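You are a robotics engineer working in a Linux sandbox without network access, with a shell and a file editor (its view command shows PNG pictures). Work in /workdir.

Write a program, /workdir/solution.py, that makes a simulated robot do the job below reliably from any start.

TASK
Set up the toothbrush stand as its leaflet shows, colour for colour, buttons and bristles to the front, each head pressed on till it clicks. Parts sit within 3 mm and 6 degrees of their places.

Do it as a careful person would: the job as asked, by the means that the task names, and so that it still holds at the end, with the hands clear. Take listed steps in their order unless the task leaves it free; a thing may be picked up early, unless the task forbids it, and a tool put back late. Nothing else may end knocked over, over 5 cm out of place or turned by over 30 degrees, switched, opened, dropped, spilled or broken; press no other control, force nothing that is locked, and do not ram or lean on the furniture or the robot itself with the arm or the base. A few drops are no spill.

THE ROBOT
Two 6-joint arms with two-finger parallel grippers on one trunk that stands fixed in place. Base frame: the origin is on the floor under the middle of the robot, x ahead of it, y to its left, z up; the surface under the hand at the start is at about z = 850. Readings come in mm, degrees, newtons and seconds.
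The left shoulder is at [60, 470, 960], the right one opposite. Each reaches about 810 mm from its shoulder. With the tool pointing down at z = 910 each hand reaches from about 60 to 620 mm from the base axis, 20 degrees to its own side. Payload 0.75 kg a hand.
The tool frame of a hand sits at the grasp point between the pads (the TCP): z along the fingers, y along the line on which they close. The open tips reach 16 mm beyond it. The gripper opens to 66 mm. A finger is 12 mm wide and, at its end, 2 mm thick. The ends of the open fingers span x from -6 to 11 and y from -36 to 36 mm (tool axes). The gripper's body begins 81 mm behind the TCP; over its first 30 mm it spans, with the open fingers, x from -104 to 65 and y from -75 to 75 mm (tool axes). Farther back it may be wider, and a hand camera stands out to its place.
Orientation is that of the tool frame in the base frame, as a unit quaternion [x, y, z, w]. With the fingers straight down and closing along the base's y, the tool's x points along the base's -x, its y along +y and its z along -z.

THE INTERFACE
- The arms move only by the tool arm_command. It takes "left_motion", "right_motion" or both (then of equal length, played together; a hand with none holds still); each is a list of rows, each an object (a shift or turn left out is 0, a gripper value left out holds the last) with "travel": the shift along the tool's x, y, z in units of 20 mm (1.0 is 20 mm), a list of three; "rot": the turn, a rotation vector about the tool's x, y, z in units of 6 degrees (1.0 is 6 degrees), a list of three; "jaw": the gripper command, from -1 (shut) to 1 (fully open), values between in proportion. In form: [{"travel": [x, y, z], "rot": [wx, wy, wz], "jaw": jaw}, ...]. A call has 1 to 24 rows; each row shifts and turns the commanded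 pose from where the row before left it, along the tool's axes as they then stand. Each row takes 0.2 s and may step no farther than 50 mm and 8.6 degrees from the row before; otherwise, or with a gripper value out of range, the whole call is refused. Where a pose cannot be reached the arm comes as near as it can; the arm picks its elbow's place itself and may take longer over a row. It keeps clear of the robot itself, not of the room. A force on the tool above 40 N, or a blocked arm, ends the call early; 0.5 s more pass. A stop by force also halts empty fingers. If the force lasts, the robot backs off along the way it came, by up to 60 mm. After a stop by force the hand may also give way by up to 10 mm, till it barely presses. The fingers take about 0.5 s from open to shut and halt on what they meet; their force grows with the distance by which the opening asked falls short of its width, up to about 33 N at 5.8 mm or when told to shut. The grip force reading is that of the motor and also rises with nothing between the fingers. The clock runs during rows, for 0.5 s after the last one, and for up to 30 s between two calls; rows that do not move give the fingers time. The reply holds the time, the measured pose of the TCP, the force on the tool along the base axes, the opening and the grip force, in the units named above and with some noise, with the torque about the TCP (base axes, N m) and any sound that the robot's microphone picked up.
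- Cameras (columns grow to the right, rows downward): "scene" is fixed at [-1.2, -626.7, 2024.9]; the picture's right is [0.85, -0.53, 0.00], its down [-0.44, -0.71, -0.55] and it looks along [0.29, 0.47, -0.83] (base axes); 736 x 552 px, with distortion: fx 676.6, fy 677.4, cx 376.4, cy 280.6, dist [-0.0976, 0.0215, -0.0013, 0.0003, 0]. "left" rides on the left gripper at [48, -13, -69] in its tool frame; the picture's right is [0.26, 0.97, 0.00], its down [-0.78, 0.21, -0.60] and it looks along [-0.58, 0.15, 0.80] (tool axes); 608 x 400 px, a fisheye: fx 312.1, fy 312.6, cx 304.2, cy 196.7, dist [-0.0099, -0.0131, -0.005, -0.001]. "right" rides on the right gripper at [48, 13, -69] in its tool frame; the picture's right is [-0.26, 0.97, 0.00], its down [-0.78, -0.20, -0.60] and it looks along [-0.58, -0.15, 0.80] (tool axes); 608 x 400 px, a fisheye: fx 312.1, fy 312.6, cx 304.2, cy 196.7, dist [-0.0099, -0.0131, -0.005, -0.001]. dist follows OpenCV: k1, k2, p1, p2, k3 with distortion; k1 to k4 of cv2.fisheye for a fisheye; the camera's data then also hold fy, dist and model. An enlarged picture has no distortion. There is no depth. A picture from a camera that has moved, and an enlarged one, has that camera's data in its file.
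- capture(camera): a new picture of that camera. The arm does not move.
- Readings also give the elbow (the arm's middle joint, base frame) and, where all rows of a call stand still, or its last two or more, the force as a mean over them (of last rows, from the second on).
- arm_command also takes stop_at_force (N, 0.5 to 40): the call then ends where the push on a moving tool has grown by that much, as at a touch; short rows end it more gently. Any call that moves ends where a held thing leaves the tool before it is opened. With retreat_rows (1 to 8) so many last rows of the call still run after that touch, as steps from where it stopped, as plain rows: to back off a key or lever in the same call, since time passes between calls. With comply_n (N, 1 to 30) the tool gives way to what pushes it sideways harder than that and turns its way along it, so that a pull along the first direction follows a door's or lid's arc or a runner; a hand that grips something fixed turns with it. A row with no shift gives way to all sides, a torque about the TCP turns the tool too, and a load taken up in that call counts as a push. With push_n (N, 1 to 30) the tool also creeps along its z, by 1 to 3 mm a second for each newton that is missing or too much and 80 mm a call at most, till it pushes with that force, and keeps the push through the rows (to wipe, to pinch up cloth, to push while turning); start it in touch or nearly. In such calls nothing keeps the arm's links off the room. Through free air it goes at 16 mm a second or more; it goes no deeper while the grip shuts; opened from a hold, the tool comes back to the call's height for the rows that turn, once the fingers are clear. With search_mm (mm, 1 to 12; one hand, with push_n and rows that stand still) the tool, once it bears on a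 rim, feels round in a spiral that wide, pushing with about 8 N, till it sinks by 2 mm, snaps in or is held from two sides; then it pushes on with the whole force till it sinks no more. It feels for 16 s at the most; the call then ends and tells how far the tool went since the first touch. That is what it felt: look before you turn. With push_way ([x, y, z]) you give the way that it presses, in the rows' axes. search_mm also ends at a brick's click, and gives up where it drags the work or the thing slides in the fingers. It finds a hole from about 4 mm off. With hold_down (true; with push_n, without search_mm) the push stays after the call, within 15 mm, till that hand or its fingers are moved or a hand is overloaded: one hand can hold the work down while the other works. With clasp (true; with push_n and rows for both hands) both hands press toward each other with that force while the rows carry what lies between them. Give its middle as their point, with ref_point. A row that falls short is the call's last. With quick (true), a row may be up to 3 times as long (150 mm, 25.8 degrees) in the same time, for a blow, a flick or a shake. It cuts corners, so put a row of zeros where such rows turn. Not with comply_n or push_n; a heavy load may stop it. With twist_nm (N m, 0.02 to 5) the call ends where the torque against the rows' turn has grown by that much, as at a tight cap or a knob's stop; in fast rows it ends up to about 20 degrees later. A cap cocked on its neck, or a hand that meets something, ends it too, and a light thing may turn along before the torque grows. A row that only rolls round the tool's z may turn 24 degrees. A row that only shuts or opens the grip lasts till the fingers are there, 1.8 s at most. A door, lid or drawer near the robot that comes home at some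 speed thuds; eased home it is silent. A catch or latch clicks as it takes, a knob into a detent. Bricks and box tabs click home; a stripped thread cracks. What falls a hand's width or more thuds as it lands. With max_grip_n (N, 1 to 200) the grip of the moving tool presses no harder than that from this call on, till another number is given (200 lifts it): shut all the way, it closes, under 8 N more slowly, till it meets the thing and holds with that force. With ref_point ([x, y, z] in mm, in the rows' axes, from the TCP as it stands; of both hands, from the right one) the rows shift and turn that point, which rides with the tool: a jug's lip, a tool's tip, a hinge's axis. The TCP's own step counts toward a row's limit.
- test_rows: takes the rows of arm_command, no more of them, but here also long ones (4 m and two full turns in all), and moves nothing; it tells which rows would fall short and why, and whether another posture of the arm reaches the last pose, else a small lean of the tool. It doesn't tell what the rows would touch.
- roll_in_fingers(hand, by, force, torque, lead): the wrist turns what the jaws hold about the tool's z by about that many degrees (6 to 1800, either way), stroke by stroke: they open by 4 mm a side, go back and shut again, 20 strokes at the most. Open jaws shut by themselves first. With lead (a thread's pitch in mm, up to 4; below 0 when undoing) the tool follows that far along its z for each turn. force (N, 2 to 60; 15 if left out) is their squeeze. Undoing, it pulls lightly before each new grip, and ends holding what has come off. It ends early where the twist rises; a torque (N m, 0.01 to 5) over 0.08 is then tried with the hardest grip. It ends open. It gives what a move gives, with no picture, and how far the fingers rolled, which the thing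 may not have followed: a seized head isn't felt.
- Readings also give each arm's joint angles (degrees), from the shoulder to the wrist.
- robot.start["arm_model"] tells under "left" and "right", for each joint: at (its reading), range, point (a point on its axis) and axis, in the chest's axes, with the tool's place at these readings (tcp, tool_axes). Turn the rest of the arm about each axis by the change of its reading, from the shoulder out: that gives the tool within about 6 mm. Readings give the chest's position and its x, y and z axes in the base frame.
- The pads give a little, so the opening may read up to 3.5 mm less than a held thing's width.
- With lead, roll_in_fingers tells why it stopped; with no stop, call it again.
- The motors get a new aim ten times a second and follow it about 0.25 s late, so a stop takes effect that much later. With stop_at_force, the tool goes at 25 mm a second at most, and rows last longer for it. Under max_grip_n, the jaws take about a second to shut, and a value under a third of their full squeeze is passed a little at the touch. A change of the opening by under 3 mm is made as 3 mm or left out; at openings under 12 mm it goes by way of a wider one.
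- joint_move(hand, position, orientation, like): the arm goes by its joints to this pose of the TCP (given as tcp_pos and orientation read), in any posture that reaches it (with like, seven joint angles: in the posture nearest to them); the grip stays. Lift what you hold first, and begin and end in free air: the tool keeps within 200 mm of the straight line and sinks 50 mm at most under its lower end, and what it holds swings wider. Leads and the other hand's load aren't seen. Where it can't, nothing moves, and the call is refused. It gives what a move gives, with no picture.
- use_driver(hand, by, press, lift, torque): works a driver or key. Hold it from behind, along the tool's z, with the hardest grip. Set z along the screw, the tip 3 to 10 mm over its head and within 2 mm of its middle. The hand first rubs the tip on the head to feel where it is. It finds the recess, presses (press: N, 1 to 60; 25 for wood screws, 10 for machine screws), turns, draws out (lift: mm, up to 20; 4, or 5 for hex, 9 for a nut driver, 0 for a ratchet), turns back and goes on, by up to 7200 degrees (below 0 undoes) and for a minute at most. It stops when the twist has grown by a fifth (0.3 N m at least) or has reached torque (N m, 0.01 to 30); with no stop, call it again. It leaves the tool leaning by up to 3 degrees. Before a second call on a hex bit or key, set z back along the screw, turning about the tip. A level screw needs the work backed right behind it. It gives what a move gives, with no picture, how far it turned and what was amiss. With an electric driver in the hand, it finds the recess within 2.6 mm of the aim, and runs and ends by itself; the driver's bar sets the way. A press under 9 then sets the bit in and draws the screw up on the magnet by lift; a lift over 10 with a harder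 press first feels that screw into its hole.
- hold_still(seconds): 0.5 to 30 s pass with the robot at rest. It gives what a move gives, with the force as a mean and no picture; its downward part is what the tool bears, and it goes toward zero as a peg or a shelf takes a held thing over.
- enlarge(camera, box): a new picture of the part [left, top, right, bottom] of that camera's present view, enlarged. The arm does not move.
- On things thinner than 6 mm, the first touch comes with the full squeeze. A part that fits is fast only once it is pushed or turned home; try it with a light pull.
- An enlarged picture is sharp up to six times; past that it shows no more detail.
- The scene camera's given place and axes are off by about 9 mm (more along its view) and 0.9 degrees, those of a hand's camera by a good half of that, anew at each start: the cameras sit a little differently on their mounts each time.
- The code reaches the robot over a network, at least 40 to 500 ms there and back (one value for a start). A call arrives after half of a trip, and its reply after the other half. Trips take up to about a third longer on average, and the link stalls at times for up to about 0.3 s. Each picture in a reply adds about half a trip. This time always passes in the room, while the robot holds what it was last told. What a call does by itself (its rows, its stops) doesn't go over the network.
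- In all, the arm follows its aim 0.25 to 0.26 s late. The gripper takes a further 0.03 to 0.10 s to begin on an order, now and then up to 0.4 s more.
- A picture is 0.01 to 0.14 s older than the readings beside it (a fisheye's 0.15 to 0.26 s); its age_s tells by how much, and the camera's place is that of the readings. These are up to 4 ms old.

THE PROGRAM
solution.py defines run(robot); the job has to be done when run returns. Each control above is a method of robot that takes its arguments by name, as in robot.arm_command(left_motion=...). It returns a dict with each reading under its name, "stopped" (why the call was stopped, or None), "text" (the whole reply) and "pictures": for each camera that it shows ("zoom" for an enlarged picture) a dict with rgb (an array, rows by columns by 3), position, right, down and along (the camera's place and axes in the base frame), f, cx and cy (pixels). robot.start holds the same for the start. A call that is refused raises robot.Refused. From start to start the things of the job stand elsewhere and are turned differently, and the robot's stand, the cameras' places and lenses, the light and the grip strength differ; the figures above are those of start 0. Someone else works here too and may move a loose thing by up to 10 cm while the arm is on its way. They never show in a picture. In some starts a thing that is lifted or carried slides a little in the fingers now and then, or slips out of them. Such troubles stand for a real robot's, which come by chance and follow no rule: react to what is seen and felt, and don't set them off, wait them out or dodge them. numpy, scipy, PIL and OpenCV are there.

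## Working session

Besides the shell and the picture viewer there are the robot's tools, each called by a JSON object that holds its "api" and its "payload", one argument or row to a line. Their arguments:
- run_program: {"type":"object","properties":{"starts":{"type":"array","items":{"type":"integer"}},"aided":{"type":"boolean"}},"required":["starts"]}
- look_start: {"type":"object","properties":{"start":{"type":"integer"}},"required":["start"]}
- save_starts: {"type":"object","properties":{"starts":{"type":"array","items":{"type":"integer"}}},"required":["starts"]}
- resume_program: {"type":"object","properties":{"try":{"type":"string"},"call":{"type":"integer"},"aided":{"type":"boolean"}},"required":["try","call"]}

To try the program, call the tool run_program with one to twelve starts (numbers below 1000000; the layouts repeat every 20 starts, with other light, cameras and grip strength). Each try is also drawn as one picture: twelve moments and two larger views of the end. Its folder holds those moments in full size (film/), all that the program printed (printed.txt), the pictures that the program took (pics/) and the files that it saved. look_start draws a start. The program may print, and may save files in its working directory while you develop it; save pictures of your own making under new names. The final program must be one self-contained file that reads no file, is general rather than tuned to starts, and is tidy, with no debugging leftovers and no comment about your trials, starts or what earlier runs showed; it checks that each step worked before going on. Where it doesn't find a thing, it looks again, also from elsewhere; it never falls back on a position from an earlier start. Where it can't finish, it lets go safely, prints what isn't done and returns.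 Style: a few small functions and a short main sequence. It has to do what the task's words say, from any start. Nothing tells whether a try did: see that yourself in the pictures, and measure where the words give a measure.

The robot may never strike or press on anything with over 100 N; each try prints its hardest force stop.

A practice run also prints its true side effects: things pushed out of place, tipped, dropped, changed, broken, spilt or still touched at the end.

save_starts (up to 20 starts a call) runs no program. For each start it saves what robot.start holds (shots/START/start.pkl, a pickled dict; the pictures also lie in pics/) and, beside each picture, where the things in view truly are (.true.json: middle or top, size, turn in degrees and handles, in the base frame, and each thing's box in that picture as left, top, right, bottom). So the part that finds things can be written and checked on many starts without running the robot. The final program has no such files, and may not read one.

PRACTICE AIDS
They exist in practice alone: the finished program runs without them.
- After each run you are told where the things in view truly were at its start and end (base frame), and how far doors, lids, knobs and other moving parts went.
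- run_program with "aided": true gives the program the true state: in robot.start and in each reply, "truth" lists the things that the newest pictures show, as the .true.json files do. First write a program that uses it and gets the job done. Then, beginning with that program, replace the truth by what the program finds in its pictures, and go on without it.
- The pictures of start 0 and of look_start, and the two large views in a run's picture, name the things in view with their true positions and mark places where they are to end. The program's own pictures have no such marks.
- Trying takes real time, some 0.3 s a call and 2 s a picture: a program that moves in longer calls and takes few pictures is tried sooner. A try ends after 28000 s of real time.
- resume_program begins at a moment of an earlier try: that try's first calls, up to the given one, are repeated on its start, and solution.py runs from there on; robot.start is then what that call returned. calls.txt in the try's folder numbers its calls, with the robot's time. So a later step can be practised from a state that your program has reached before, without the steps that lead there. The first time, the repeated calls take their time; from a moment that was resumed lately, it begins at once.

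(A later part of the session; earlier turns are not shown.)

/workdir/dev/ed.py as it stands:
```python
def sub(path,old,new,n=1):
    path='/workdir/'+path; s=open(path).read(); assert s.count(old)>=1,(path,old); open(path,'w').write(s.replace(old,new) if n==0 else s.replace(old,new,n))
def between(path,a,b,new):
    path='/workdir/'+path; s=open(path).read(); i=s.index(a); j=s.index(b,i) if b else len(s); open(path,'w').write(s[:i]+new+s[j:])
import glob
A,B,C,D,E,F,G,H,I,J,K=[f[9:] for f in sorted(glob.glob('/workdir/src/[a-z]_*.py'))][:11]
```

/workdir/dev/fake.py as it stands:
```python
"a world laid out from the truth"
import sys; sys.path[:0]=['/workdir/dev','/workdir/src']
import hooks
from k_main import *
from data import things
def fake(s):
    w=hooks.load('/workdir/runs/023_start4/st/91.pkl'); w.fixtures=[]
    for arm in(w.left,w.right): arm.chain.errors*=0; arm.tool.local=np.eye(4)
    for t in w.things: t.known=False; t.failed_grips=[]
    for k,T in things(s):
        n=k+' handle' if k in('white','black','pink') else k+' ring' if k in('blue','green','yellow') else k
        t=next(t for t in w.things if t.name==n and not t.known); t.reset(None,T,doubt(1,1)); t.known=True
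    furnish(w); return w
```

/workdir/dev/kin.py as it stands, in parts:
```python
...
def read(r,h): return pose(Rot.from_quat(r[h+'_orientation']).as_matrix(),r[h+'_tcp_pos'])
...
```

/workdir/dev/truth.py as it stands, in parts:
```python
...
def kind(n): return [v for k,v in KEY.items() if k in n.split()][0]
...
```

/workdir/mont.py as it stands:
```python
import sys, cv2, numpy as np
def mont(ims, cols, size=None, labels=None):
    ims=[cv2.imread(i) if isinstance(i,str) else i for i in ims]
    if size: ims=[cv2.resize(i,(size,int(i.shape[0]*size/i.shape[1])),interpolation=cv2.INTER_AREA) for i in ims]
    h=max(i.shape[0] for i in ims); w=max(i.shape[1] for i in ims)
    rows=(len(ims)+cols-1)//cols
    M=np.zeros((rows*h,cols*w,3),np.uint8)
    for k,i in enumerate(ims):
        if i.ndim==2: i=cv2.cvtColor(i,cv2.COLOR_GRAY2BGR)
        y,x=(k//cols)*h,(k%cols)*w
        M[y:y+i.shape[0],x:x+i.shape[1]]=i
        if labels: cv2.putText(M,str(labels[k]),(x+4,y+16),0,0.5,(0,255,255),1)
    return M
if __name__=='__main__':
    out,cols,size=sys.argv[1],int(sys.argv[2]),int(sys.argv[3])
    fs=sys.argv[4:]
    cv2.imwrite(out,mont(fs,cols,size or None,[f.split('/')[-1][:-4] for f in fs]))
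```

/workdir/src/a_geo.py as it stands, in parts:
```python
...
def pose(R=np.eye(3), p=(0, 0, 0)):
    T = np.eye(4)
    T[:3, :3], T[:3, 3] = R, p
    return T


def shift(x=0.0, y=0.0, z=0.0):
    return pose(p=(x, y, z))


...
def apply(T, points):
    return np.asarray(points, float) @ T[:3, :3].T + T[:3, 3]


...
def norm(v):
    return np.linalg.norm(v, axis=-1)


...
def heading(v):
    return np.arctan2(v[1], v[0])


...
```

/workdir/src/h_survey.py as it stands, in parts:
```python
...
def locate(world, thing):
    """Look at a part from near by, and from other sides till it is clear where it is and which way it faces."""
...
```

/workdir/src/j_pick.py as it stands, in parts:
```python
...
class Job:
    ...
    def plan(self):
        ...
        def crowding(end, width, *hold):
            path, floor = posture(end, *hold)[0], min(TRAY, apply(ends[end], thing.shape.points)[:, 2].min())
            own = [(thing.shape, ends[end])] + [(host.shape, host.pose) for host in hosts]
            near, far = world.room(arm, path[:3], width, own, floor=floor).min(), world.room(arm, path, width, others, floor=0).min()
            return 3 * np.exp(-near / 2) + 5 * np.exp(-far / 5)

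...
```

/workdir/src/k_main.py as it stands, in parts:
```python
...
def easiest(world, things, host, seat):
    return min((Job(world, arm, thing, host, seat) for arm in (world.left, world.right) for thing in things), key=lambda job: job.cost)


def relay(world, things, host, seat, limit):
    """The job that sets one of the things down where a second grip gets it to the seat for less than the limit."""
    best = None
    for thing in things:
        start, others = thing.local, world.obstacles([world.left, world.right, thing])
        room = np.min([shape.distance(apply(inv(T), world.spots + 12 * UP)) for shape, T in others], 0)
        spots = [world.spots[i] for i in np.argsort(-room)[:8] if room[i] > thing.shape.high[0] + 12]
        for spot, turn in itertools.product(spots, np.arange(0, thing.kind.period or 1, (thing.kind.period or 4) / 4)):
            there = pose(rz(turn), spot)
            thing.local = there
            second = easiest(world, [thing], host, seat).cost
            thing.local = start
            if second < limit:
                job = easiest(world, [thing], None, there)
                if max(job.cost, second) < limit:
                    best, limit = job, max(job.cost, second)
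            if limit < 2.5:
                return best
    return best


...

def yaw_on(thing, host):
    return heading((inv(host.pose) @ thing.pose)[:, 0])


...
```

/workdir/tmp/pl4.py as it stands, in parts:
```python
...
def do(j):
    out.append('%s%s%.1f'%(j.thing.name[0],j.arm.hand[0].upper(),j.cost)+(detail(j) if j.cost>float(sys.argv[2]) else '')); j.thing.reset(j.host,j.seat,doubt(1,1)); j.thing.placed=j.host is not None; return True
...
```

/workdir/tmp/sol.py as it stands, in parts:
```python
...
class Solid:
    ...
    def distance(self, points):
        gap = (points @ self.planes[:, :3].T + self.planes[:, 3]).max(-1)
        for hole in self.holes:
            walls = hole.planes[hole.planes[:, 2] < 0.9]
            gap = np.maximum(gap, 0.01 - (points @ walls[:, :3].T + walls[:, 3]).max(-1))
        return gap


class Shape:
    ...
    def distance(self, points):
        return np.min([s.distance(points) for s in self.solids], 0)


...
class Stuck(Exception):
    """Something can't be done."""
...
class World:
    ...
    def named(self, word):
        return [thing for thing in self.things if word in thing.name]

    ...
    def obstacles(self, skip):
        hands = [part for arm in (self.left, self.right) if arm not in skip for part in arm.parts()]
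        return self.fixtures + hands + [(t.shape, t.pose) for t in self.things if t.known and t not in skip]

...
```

```bash
cd /workdir; cat dev/data.py | head -30; python - <<'E'
import sys; sys.path[:0]=['/workdir/dev']
from fake import *
for s in (16,7,4,2,1):
    w=fake(s); print(s,'site',w.site)
    for t in w.things:
        if t.name in('cover','cup','tube','floss','head'): print('  ',t.name,t.pose[:3,3].round(),round(heading(t.pose[:,0])/DEG))
    print('  fix',[T[:2,3].round() for _,T in w.fixtures])
E
```

```text
"survey data with calibrated cameras"
import sys,pickle,glob,json; sys.path[:0]=['/workdir/dev','/workdir/src']
from shapefit import *; from c_parts import *; from truth import layout; from mont import mont
SHAPES=dict(base=BASE,bar=BAR,head=HEAD,cover=COVER,cup=CUP,tube=TUBE,floss=FLOSS,**{k:handle_shape(k) for k in('white','black','pink')},**{k:Shape(sleeve(k,6.75,11,0,8.8)) for k in('blue','green','yellow')})
def survey(s): return pickle.load(open(glob.glob(f'/workdir/runs/01[34]_start{s}/D.pkl')[0],'rb'))
def things(s):
    L=layout(s); out=[]
    if s==0: L['blue']=[pose(p=(464,200,861))]
    if s==8: L['yellow']=[pose(p=(516,366,861))]
    for k,l in L.items():
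        for T in l: out.append((k,T@shift(y=dict(head=1.7,white=.4,black=.4,pink=.4).get(k,0))))
    hs=sorted([T for k,T in out if k=='head'],key=lambda T:-T[1,3])
    if len(hs)==2: out.append(('head',pose(hs[1][:3,:3]@rz(25*DEG),2*hs[1][:3,3]-hs[0][:3,3])))
    return out
def loadpic(f):
    d=json.load(open(f[:-4]+'.json')); d['rgb']=cv2.imread(f)[...,::-1].copy(); return Picture(d)
MOUNT=dict(left=pose(rot([-.544,-.4184,1.265]),[47.9,-12.8,-69.5]),right=pose(rot([-.4484,-.5828,1.759]),[47.8,12.5,-68.8]))
16 site [313.35  30.73 850.  ]
   cup [ 402. -148.  855.] 80
   tube [ 494. -229.  855.] -104
   floss [ 407. -339.  855.] 91
   head [ 317. -159.  855.] -113
   cover [ 403. -204.  855.] -131
   head [ 314. -219.  855.] -78
   cover [ 309. -359.  855.] 61
   head [ 311. -279.  855.] -53
   cover [ 472. -157.  855.] -153
  fix [array([397., 234.]), array([393., 302.]), array([388., 370.]), array([ 466., -259.]), array([533.,  36.])]
7 site [409.37 -18.32 850.  ]
   cup [ 584. -221.  855.] -137
   tube [ 566. -314.  855.] -95
   floss [ 472. -197.  855.] -164
   head [ 422. -208.  855.] -115
   cover [ 471. -374.  855.] -75
   head [ 416. -268.  855.] -80
   cover [ 408. -376.  855.] 51
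   head [ 410. -328.  855.] -55
   cover [ 498. -281.  855.] -41
  fix [array([484., 185.]), array([489., 253.]), array([493., 321.]), array([ 566., -316.]), array([629., -13.])]
4 site [354.36 -25.   850.  ]
   cup [ 453. -223.  855.] -54
   tube [ 568. -333.  855.] -144
   floss [ 496. -360.  855.] 26
   head [ 375. -231.  855.] -107
   cover [ 397. -409.  855.] -27
   head [ 378. -291.  855.] -72
   cover [ 545. -213.  855.] -149
   head [ 381. -351.  855.] -47
   cover [ 457. -405.  855.] -172
  fix [array([436., 205.]), array([434., 273.]), array([433., 341.]), array([ 533., -317.]), array([574., -15.])]
2 site [405.35  70.99 850.  ]
   cup [ 532. -104.  855.] -30
   tube [ 506. -205.  855.] -158
   floss [ 520. -263.  855.] -102
   head [ 416. -118.  855.] -104
   cover [ 580. -297.  855.] 93
   head [ 422. -178.  855.] -69
   cover [ 464. -152.  855.] 105
   head [ 428. -238.  855.] -44
   cover [ 451. -313.  855.] -64
  fix [array([491., 310.]), array([485., 378.]), array([480., 446.]), array([ 578., -196.]), array([625.,  94.])]
1 site [309.37 -25.   850.  ]
   cup [ 460. -237.  855.] -92
   tube [ 407. -395.  855.] 133
   floss [ 299. -427.  855.] -175
   head [ 307. -225.  855.] -112
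   cover [ 359. -325.  855.] -98
   head [ 305. -285.  855.] -77
   cover [ 338. -386.  855.] 114
   head [ 303. -345.  855.] -52
   cover [ 467. -428.  855.] 16
  fix [array([387., 184.]), array([389., 252.]), array([392., 320.]), array([ 458., -323.]), array([529., -22.])]
```

```bash
cd /workdir; ls tmp | grep -i -E "leaf|lf" | head; ls; ls runs/046_start76/ runs/046_start76/film | head -40
```

```text
dev
mont.py
pics
runs
shots
solution.py
src
start0
tmp
runs/046_start76/:
calls.txt
film
film.png
log.pkl
log.txt
ov
pics
printed.txt
solution.py
st

runs/046_start76/film:
00_0s.png
01_66s.png
02_122s.png
03_175s.png
04_272s.png
05_429s.png
06_666s.png
07_866s.png
08_1069s.png
09_1253s.png
10_1544s.png
11_1862s.png
```

View /workdir/start0/pics/000_scene.png

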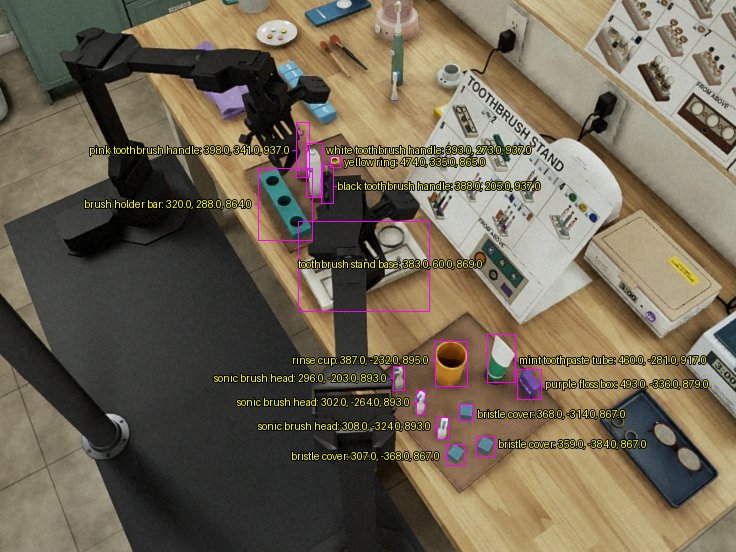

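```bash
cd /workdir; export OMP_NUM_THREADS=1 OPENBLAS_NUM_THREADS=1; cp -r src tmp/src_046; python - <<'E'
import sys; sys.path[:0]=['/workdir/dev']
from ed import *
sub(J,"return 3 * np.exp(-near / 2) + 5 * np.exp(-far / 5)","return 3 * np.exp(-near / 2) + 5 * np.exp(-far / 5) + 8 * np.exp(-far / 1.5)")
s=open(K).read()
a=s.index("def relay("); b=s.index("def yaw_on(")
s=s[:a]+'''def free_spots(world, thing):
    """The roomiest places on the trays for a thing to be set down."""
    others = world.obstacles([world.left, world.right, thing])
    room = np.min([shape.distance(apply(inv(T), world.spots + 12 * UP)) for shape, T in others], 0)
    spots = [world.spots[i] for i in np.argsort(-room)[:8] if room[i] > thing.shape.high[0] + 12]
    period = thing.kind.period
    return [pose(rz(turn), spot) for spot in spots for turn in (np.arange(4) * period / 4 if period else [0])]


def relay(world, things, host, seat, limit):
    """The job that sets one of the things, or a neighbour in their way, down so that the seat is then reached for less than the limit."""
    def cost_with(mover, there):
        start, mover.local = mover.local, there
        cost = easiest(world, [mover] if mover in things else things, host, seat).cost
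        mover.local = start
        return cost

    loose = [t for t in world.things[1:] if t.known and not t.placed and t not in things]
    neighbours = [t for t in loose if any(norm((t.middle - thing.middle)[:2]) < 130 for thing in things)]
    best = None
    for mover in things + neighbours:
        if mover in things or cost_with(mover, shift(z=-1000)) < limit:
            for there in free_spots(world, mover):
                second = cost_with(mover, there)
                job = easiest(world, [mover], None, there) if second < limit else None
                if job and job.cost < limit:
                    best, limit = job, max(job.cost, second)
                if limit < max(2.5, second + 0.1) and job is best:
                    return best
    return best


def put(world, word, host, seat):
    """Bring a part of a sort to a seat; if no one grip suits both ends, it or a neighbour is first set down elsewhere."""
    for thing in world.named(word):  # DEV
        if thing.placed and thing.parent is host and norm(thing.local[:3, 3] - seat[:3, 3]) < 9:  # DEV
            return thing  # DEV
    things = [thing for thing in world.named(word) if not thing.placed]
    for _ in range(7):
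        for thing in things:
            locate(world, thing)
        job = direct = easiest(world, things, host, seat)
        if direct.cost > 6:
            job = relay(world, things, host, seat, direct.cost - 2) or direct
        if job.thing not in things:
            locate(world, job.thing)
            job = easiest(world, [job.thing], None, job.seat)
        if job.cost >= HOPELESS:
            raise Stuck(f"the {job.thing.name} is out of reach")
        if job.do() and job is direct:
            return job.thing
        if job.thing in things:
            things = [job.thing]
    raise Stuck(f"the {word} can't be put in its place")


'''+s[b:]
s=s.replace("""                if limit < max(2.5, second + 0.1) and job is best:
""","""                if limit < 2.7:
""")
open(K,'w').write(s)
E
(python tmp/pl4.py "range(0,10)" 4 > tmp/pl_a.txt &  python tmp/pl4.py "range(10,20)" 4 > tmp/pl_b.txt; wait); cat tmp/pl_a.txt tmp/pl_b.txt | sed -E 's/ pL0.2 wL0.. / /'
```

```text
0 bL1.6 bL0.7 gL0.8 yL0.6 bL0.6 hR2.3 hR3.7 hR2.5 cR0.7 cR0.3 cR0.5 cR0.3 tR3.6 fR0.5 14s
1 bL1.4 bL0.7 gL0.8 yL0.6 bL0.6 hR2.3 hR3.9 hR6.0[h16 t45 az15 s1.0 self 7,cove 16 | az-22 s0.0 head 4,greeR 6] cR0.4 cR0.5 cR0.4 cR0.3 tR0.9 fR0.7 14s
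2 bL2.1 bL0.6 gL0.6 yL0.6 bL0.6 hL2.5 hR4.3[h16 t50 az68 s0.0 cove 6,self 7 | az23 s0.1 yellR 6,self 7] hR0.5 hR2.3 cR0.4 cL2.1 cR0.9 cL0.8 cR0.8 cR0.6 tR1.0 fR0.5 17s
3 bL1.3 bL1.2 gL1.6 yL0.6 bL0.6 hR2.4 hR2.5 hR3.1 cR0.5 cR0.6 cR0.4 cR0.3 tR4.5[h29 t60 az-10 s0.4 fix3 6,bar 6 | az-10 s0.0 base 5,cup 6] fR0.5 14s
4 bL1.4 bL0.8 gL1.3 yL0.6 bL0.6 hR2.4 hR2.5 hR2.4 cR0.8 cR0.3 cR5.8[h17 t25 az-59 s0.0 fix4 2,cup 3 | az90 s0.0 self 7,head 10] cR0.3 tR2.3 fR0.9 13s
5 bL2.2 bL0.7 gL0.6 yL0.6 bL0.6 hR2.4 hR2.5 hR2.1 cR1.2 cR0.3 cR1.2 cR0.4 tR2.6 fR0.7 15s
6 bL1.5 bL0.9 gL1.4 yL0.6 bL0.6 hR2.1 hR2.1 hR2.1 cR1.2 cR3.6 cR3.1 cR0.3 tR5.6[h29 t40 az45 s0.5 fix3 5,self 6 | az40 s0.6 base 3,self 6] fR0.5 14s
7 bL1.6 bL1.0 gL2.3 yL0.7 bL0.6 hR2.4 hR3.1 hR2.4 cR6.9[h17 t50 az-39 s0.0 self 7,bar 13 | az90 s0.7 self 7,head 8] cR0.7 cR0.8 cR0.5 tR2.9 fR0.7 23s
8 bL1.6 bL0.7 gL0.8 yL0.6 bL0.6 hL2.4 hR2.1 hR3.3 cR4.7[h17 t50 az3 s0.2 self 7,cove 12 | az90 s0.5 self 7,head 8] cR2.5 cR1.6 cR0.4 tR3.1 fR0.7 13s
9 bL1.6 bL0.7 gL0.7 yL0.6 bL0.6 hR2.7 hR5.8[h16 t50 az152 s0.2 flos 3,cove 6 | az112 s0.0 yellR 6,self 7] hR2.1 cR3.0 cR1.4 cR1.1 cR0.3 tR2.9 fR0.5 15s
10 bL1.2 bL1.4 bL0.8 gL1.3 yL0.6 bL0.6 hR2.3 hR2.6 hR2.8 cR1.3 cR1.2 cR1.9 cR0.3 tR2.4 fR0.5 12s
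11 bL1.8 bL2.1 bL0.7 gL0.6 yL0.6 bL0.6 hL2.6 hR0.7 hR2.4 hR0.5 hR2.5 cR4.4[h17 t50 az135 s0.0 self 7,bar 13 | az90 s0.4 self 7,head 8] cR0.8 cR1.7 cR0.2 cR0.4 tR0.8 fR0.9 19s
12 bL1.4 bL0.7 gL0.6 yL0.6 bL0.6 hR2.4 hR2.4 hR2.1 cR1.4 cR0.7 cR0.5 cR0.3 tR3.1 fR0.6 15s
13 bL1.6 bL0.8 gL1.3 yL0.6 bL0.6 hR2.3 hR2.3 hR3.1 cR0.9 cR0.5 cR0.3 cR0.3 tR0.8 fR0.5 13s
14 bL2.1 bL0.7 gL0.7 yL0.6 bL0.6 hR2.7 hR2.2 hR2.1 cR3.5 cR2.4 cR2.1 cR0.3 tR1.2 fR0.6 13s
15 bL1.3 bL2.0 gL2.6 yL0.7 bL0.6 hR2.4 hR2.4 hR2.9 cR0.4 cR0.4 cR0.6 cR0.3 tR0.8 fR0.5 15s
16 bL1.0 bL0.6 gL0.6 yL0.6 bL0.6 hR2.7 hR2.5 hR2.3 cR1.9 cR4.8[h17 t35 az49 s1.1 self 7,cup 12 | az90 s0.0 self 7,head 10] cR0.3 cR0.6 cR0.3 tR1.6 fR0.7 34s
17 bL1.6 bL0.8 gL1.3 yL0.6 bL0.6 hR2.3 hR4.4[h16 t50 az60 s0.0 cove 4,self 7 | az23 s0.0 yellR 6,self 7] hR2.7 cR1.0 cR0.3 cR0.4 cR0.3 tR0.8 fR0.5 13s
18 bL1.4 bL0.7 gL0.9 yL0.6 bL0.6 hR2.3 hR2.5 hR2.4 cR0.4 cR0.4 cR0.4 cR0.3 tR4.9[h29 t60 az58 s0.0 flos 5,fix3 6 | az50 s0.8 base 5,self 7] fR0.7 15s
19 bL1.9 bL0.7 gL0.7 yL0.6 bL0.6 hR2.7 hR2.1 hR2.5 hR1.7 hR2.4 cR3.5 cR0.5 cR3.0 cR0.3 tR0.8 fR0.8 15s
```

```bash
cd /workdir; python - <<'E'
import sys; sys.path[:0]=['/workdir/dev']
from ed import *
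sub(K,"if direct.cost > 6:","if direct.cost > 5.5:")
E
grep -v "  go " runs/046_start65/log.txt | awk '/DROP/{f=1} f' | head -60 | cut -c1-260
```

```text
[255] DROP bar
[260] LOST the bar has slipped out
[264]   spy bar [313, 359, 864] y-99 t0 d11
[264] view 62 l bar .31/.30/s.7/z1 whitH .86/.92/s.9/z1 pinkH .91/.80/s.9/z0
[264] view 63 l ?bar .99/.62/s1.0/z1 ?bar .69/.47/s1.0/z1 ?bar .68/.42/s1.0/z1 ?bar .36/.63/s.6/z1 ?bar .99/.61/s1.0/z6 ?bar .99/.74/s1.0/z5 ?bar .24/.64/s1.0/z4 ?bar .98/.74/s1.0/z5
[264] MOVED bar True [303.6 360.4 854.7] [-0. -0.  1.]
[267] view 64 l base 1.00/.47/s.0/z2 bar .95/.63/s.9/z1 whitH .62/.91/s.9/z1 blacH .90/.81/s.9/z0 pinkH .85/.80/s.7/z1 blueR .80/.40/s.4/z1 greeR .96/.50/s1.0/z0
[267] plan bar left 2.6 (((0, 13, 50, 12, 0), (1, 13, 50, 12, 0)), 0)
[270] view 65 l base .77/.90/s1.0/z2 bar .97/.51/s.9/z2 whitH .80/.81/s.5/z1 blacH .82/.80/s.5/z1 pinkH .74/.54/s.1/z0 yellR .98/.32/s1.0/z2 greeR .98/.64/s.6/z1
[272] view 66 l base .85/.90/s.9/z1 bar .99/.35/s.9/z1 whitH .91/.79/s.4/z1 blacH .87/.80/s.5/z1 pinkH .32/.50/s.1/z0 yellR .89/.27/s1.0/z0 greeR .75/.61/s.3/z0
[274] grip 43.1 44
[276]   spy bar [315, 360, 899] y-99 t0 d35
[276] view 67 l base .76/.86/s.3/z1 bar .89/.43/s.9/z1 whitH .89/.50/s.0/z1 blacH .83/.77/s.4/z1 pinkH .98/.38/s.2/z1 blueR 1.00/.45/s.7/z0 yellR .99/.29/s1.0/z1
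[276] held [ 0.1  0.3 -0.  -0.2  0.3 -0.4]
[281]   spy bar [343, 20, 911] y-82 t0 d341
[281] view 68 l base .80/.77/s.3/z1 bar .91/.45/s.9/z3 tube .80/.71/s.6/z0 cup 1.00/.33/s.3/z1 head .67/.75/s.4/z0
[282] view 69 r base .70/.83/s.9/z2 bar .97/.68/s.8/z2 whitH .49/.84/s.3/z0 blacH .97/.74/s.1/z1 pinkH .91/.71/s.1/z0 tube .79/.61/s.3/z0 cup .91/.90/s.2/z0 head .71/.91/s1.0/z1 head .87/.85/s1.0/z1 head .88/.82/s1.0/z1 flos .92/.83/s.8/z1 cove .96/.55/s1.0/z0
[286] lower [ 6.1  0.4 15. ] [ 3.9  0.1 11.2] [ 2.9 -0.   7.7]
[287]   spy bar [340, 22, 895] y-82 t1 d16
[287] view 70 l base .68/.70/s.4/z1 bar .91/.43/s1.0/z5 tube .95/.77/s.8/z1 cup 1.00/.35/s.2/z1 head .60/.78/s.7/z0 head .80/.96/s.5/z0
[288] view 71 r base .71/.75/s.7/z2 bar .99/.86/s.7/z3 cup .91/.82/s.1/z0
[288] rel [ 2.9  2.2 13.4  0.4 -0.5  0.1]
[297] lower [ 2.6 -0.1  7.2] [ 1.6 -0.1  4.6] [ 1.1 -0.2  2.9] [-0.3 -0.4  0.5] [ 0.7 -0.3 -2.4] [ 1.6 -0.1 -2.8] [ 1.7 -0.2 -2.6] [ 1.8 -0.3 -2.1] [ 1.7 -0.2 -3.1]
[297] AGAIN
[300]   spy bar [343, 20, 910] y-82 t2 d15
[300] view 72 l base .84/.72/s.2/z1 bar .93/.48/s.9/z1 tube .83/.70/s.7/z1 cup 1.00/.34/s.3/z0 head .50/.75/s.6/z0 head .40/.93/s.2/z0
[301] view 73 r base .69/.89/s.9/z0 bar .98/.83/s.8/z1 whitH .54/.88/s.3/z0 blacH 1.00/.72/s.1/z1 pinkH .77/.81/s.2/z0 tube .91/.52/s.4/z0 cup .95/.88/s.2/z0 head .73/.91/s1.0/z1 head .86/.85/s1.0/z0 head .84/.83/s1.0/z1 flos .95/.84/s.8/z1 cove .96/.49/s1.0/z
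[308] lower [ 6.9  1.  15.7] [ 5.9  1.6 13.2] [4.5 1.6 9.4] [ 2.7 -0.2  5.5]
[309]   spy bar [338, 23, 891] y-82 t1 d21
[309] view 74 l base .63/.77/s.4/z1 bar .93/.42/s1.0/z2 tube .95/.64/s.8/z1 cup 1.00/.32/s.2/z0 head .54/.76/s.7/z0 head .53/.92/s.4/z0
[310] view 75 r base .68/.85/s.6/z2 bar .99/.90/s.7/z3 cup .72/.85/s.1/z0
[310] rel [ 2.   1.   9.1  0.2 -0.4  0.3]
[317] lower [ 0.8 -0.6  2.6] [ 0.4 -0.7  0.5] [-0.2 -0.6 -2.2] [ 0.8 -0.5 -3.3] [ 1.2 -1.1 -3. ] [ 1.3 -1.  -2.8] [ 1.6 -0.8 -3.3]
[317] AGAIN
[320]   spy bar [343, 20, 913] y-82 t1 d24
[320] view 76 l base .85/.73/s.2/z1 bar .97/.45/s1.0/z1 tube .79/.72/s.6/z0 cup 1.00/.35/s.2/z0 head .58/.73/s.5/z0 head .48/.87/s.1/z0
[321] slid bar 0.67 0.85 0.81 [-0.4 -3.4 -2.5 -7.2 -0.2 -2.5]
[321] view 77 r base .78/.86/s.9/z1 bar .67/.74/s.8/z1 whitH .64/.78/s.3/z1 blacH 1.00/.82/s.2/z0 tube .74/.73/s.7/z0 cup .98/.86/s.8/z0 head .78/.84/s1.0/z2 head .82/.84/s.6/z1 cove .92/.57/s.5/z0 cove .53/.70/s.6/z0 blueR .61/.18/s1.0/z0
[328] lower [ 6.5 -0.9 15. ] [ 4.7 -1.2 13.7] [ 4.5 -1.7 13.8] [ 4.1 -1.5 13.3] [3.5 0.3 9.3] [2.4 0.9 5.6]
[329]   spy bar [340, 25, 892] y-80 t8 d22
[329] slid bar 0.94 0.98 0.99 [-0.2  0.2  0.1  0.1 -0.   0.3]
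[329] view 78 l base .62/.68/s.5/z1 bar .94/.44/s1.0/z8 tube .96/.76/s.5/z1 cup 1.00/.32/s.2/z1 head .62/.80/s.7/z0 head .60/.88/s.1/z0
[330] view 79 r base .66/.72/s.7/z2 bar .90/.58/s.8/z3 whitH .47/.43/s.1/z0
[330] rel [ 0.8  4.8 11.1  8.  -0.5  2.3]
[407] lower [2.3 0.6 4.6] [2.6 1.4 4.9] [ 2.9 -0.8  4.5] [ 2.  -0.2  4.8] [ 1.8 -0.1  5.2] [1.9 0.1 5.4] [2.2 0.  5.6] [2.3 0.1 5.8] [2.5 0.2 6.2] [2.7 0.5 6.5] [2.9 0.8 6.7] [3.  0.9 7. ] [4.4 2.6 6.2] [6.7 3.7 5.2] [ 5.9 -4.6  2.7] [  1.6 -12.    2.6] [  0.3
[407] AGAIN
[410]   spy base [303, 21, 869] y-80 t0 d6; bar [343, 20, 914] y-81 t7 d23
[410] slid bar 0.28 0.98 0.56 [-4.6  2.3 -4.2  0.6 14.   1.7]
[410] view 80 l base .69/.80/s.3/z5 bar .28/.17/s.9/z4 tube .31/.66/s.5/z2 cup .04/.33/s.2/z0 head .04/.07/s.4/z0
[411] view 81 r base .46/.91/s.8/z3 bar .96/.84/s.7/z5 blacH 1.00/.50/s.1/z0 cup .64/.50/s.2/z1 head .82/.90/s1.0/z1 head .86/.83/s1.0/z1 head .78/.82/s1.0/z0 cove .93/.54/s.7/z0 cove .98/.38/s.5/z0 cove .99/.71/s.8/z0 yellR .71/.32/s.7/z1 greeR .45/.07/s.5/z0
[413] view 82 r base .41/.95/s.7/z3 bar .91/.82/s.8/z2 tube .74/.62/s.8/z1 cup .65/.86/s.9/z1 head .84/.82/s1.0/z1 head .90/.95/s.8/z0 cove .99/.65/s1.0/z0 cove .75/.44/s1.0/z0
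[413] base [297.3  21.1 849.9] -79.11340524751289
[422] lower [ 8.   0.6 14.3] [ 7.9  0.7 10.9] [ 4.6 -0.5  8. ]
[423]   spy bar [329, 22, 894] y-79 t1 d27
[423] view 83 l ?base .76/.94/s.7/z1 ?base .74/.94/s.7/z2 ?base .74/.94/s.7/z2 ?base .35/.93/s.8/z1 base .55/.51/s.6/z5 bar .93/.18/s1.0/z2 tube .77/.50/s.1/z1
[424] view 84 r base .69/.80/s.6/z1 bar 1.00/.86/s.7/z4 cup .77/.74/s.1/z1
[424] rel [ 3.3 -1.8 12.6 -0.   0.9  1.2]
[433] lower [0.2 0.1 4.7] [0.3 0.2 2.3] [0.9 0.  1.4] [1.8 0.6 1.8] [2.1 0.5 2. ] [2.  0.8 2.3]
[433] AGAIN
[436]   spy bar [337, 19, 913] y-80 t1 d21
```

```bash
cd /workdir; grep -v "  go " runs/046_start65/log.txt | awk '/DROP/{exit} 1' | grep -E "base |MARK|stroke" | sed -E 's/(base [^ ]*) .*/\1/' | cut -c1-90 | awk '{printf "%s; ", $0} END{print ""}' | cut -c1-3500; python mont.py tmp/m.png 2 700 runs/046_start65/ov/0{69,71,73,75}.jpg
```

```text
[3] view 2 r ?base .82/.97/s.6/z1; [5] view 3 r base .81/.97/s.7/z2; [7] view 4 r base .75/.94/s.8/z1; [9] view 5 r base .75/.96/s.8/z1; [11] view 6 r jaws .98/.85/s1.0/z1 base .74/.97/s.7/z1; [15] view 10 r base .84/.93/s.3/z1; [18] view 12 l base .84/.91/s.9/z3; [20] view 14 l base .87/.89/s.9/z1; [23] view 15 l base .83/.84/s1.0/z2; [25] view 16 l base .86/.93/s.9/z2; [27] view 17 l jaws .95/.89/s1.0/z2 base .83/.90/s.8/z0; [31] view 21 l base .76/.87/s.5/z1; [31] MARK surveyed cpu 18; [31] stroke left 180 25 6 6; [35] view 23 l base .86/.82/s.5/z2; [40] view 24 l base .85/.87/s.5/z1; [52]   spy base [364,; [52] view 25 l base .89/.89/s.9/z1; [52] base [358.9; [52] stroke left 0 25 21 21; [56] view 26 l base .94/.89/s.4/z2; [60] view 27 l base .94/.89/s.3/z1; [71]   spy base [363,; [71] view 28 l base .88/.90/s.9/z1; [71] base [357.7; [71] stroke left 0 25 21 21; [74] view 29 l base .96/.88/s.4/z1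; [77] view 30 l base .94/.89/s.3/z1; [87]   spy base [362,; [87] view 31 l base .85/.90/s.9/z1; [87] base [356.8; [87] stroke left 0 25 21 21; [90] view 32 l base .95/.87/s.4/z1; [95] view 33 l base .96/.87/s.3/z1; [105]   spy base [361,; [105] view 34 l base .85/.91/s.8/z1; [105] base [355.6; [105] stroke left 0 25 21 21; [108] view 35 l base .94/.88/s.4/z1; [112] view 36 l base .95/.89/s.3/z1; [122]   spy base [361,; [122] view 37 l base .83/.92/s.8/z0; [122] base [354.8; [122] stroke left 0 25 21 21; [125] view 38 l base .94/.90/s.4/z1; [127] view 39 l base .94/.91/s.3/z1; [137]   spy base [362,; [137] view 40 l base .83/.89/s.7/z1; [137] base [355.2; [137] stroke left 0 25 5 5; [140] view 41 l base .89/.92/s.6/z1; [142] view 42 l base .89/.85/s.6/z1; [153]   spy base [365,; [153] view 43 l base .81/.92/s.7/z0; [153] base [358.7; [153] stroke left 0 25 21 21; [156] view 44 l base .95/.88/s.4/z1; [159] view 45 l base .97/.88/s.3/z1; [171]   spy base [367,; [171] view 46 l base .87/.89/s.7/z1; [171] base [360.4; [171] stroke left 0 25 19 19; [174] view 47 l base .96/.89/s.4/z1; [178] view 48 l base .97/.86/s.3/z1; [188]   spy base [370,; [188] view 49 l base .88/.89/s.7/z1; [188] base [363.6; [188] stroke left 0 25 15 15; [191] view 50 l base .95/.88/s.4/z1; [194] view 51 l base .95/.86/s.3/z1; [207]   spy base [374,; [207] view 52 l base .89/.90/s.8/z1; [207] base [367.4; [207] stroke left 0 25 11 11; [210] view 53 l base .95/.89/s.4/z1; [213] view 54 l base .96/.86/s.3/z1; [225]   spy base [381,; [225] view 55 l base .83/.90/s.8/z1; [225] base [373.9; [225] stroke left 60 25 16 16; [228] view 56 l base .88/.87/s.8/z1; [230] view 57 l base .83/.87/s.7/z1; [243]   spy base [310,; [243] view 58 l base .83/.90/s.8/z1; [243] base [303.4; [243] MARK faced cpu 33; 
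```

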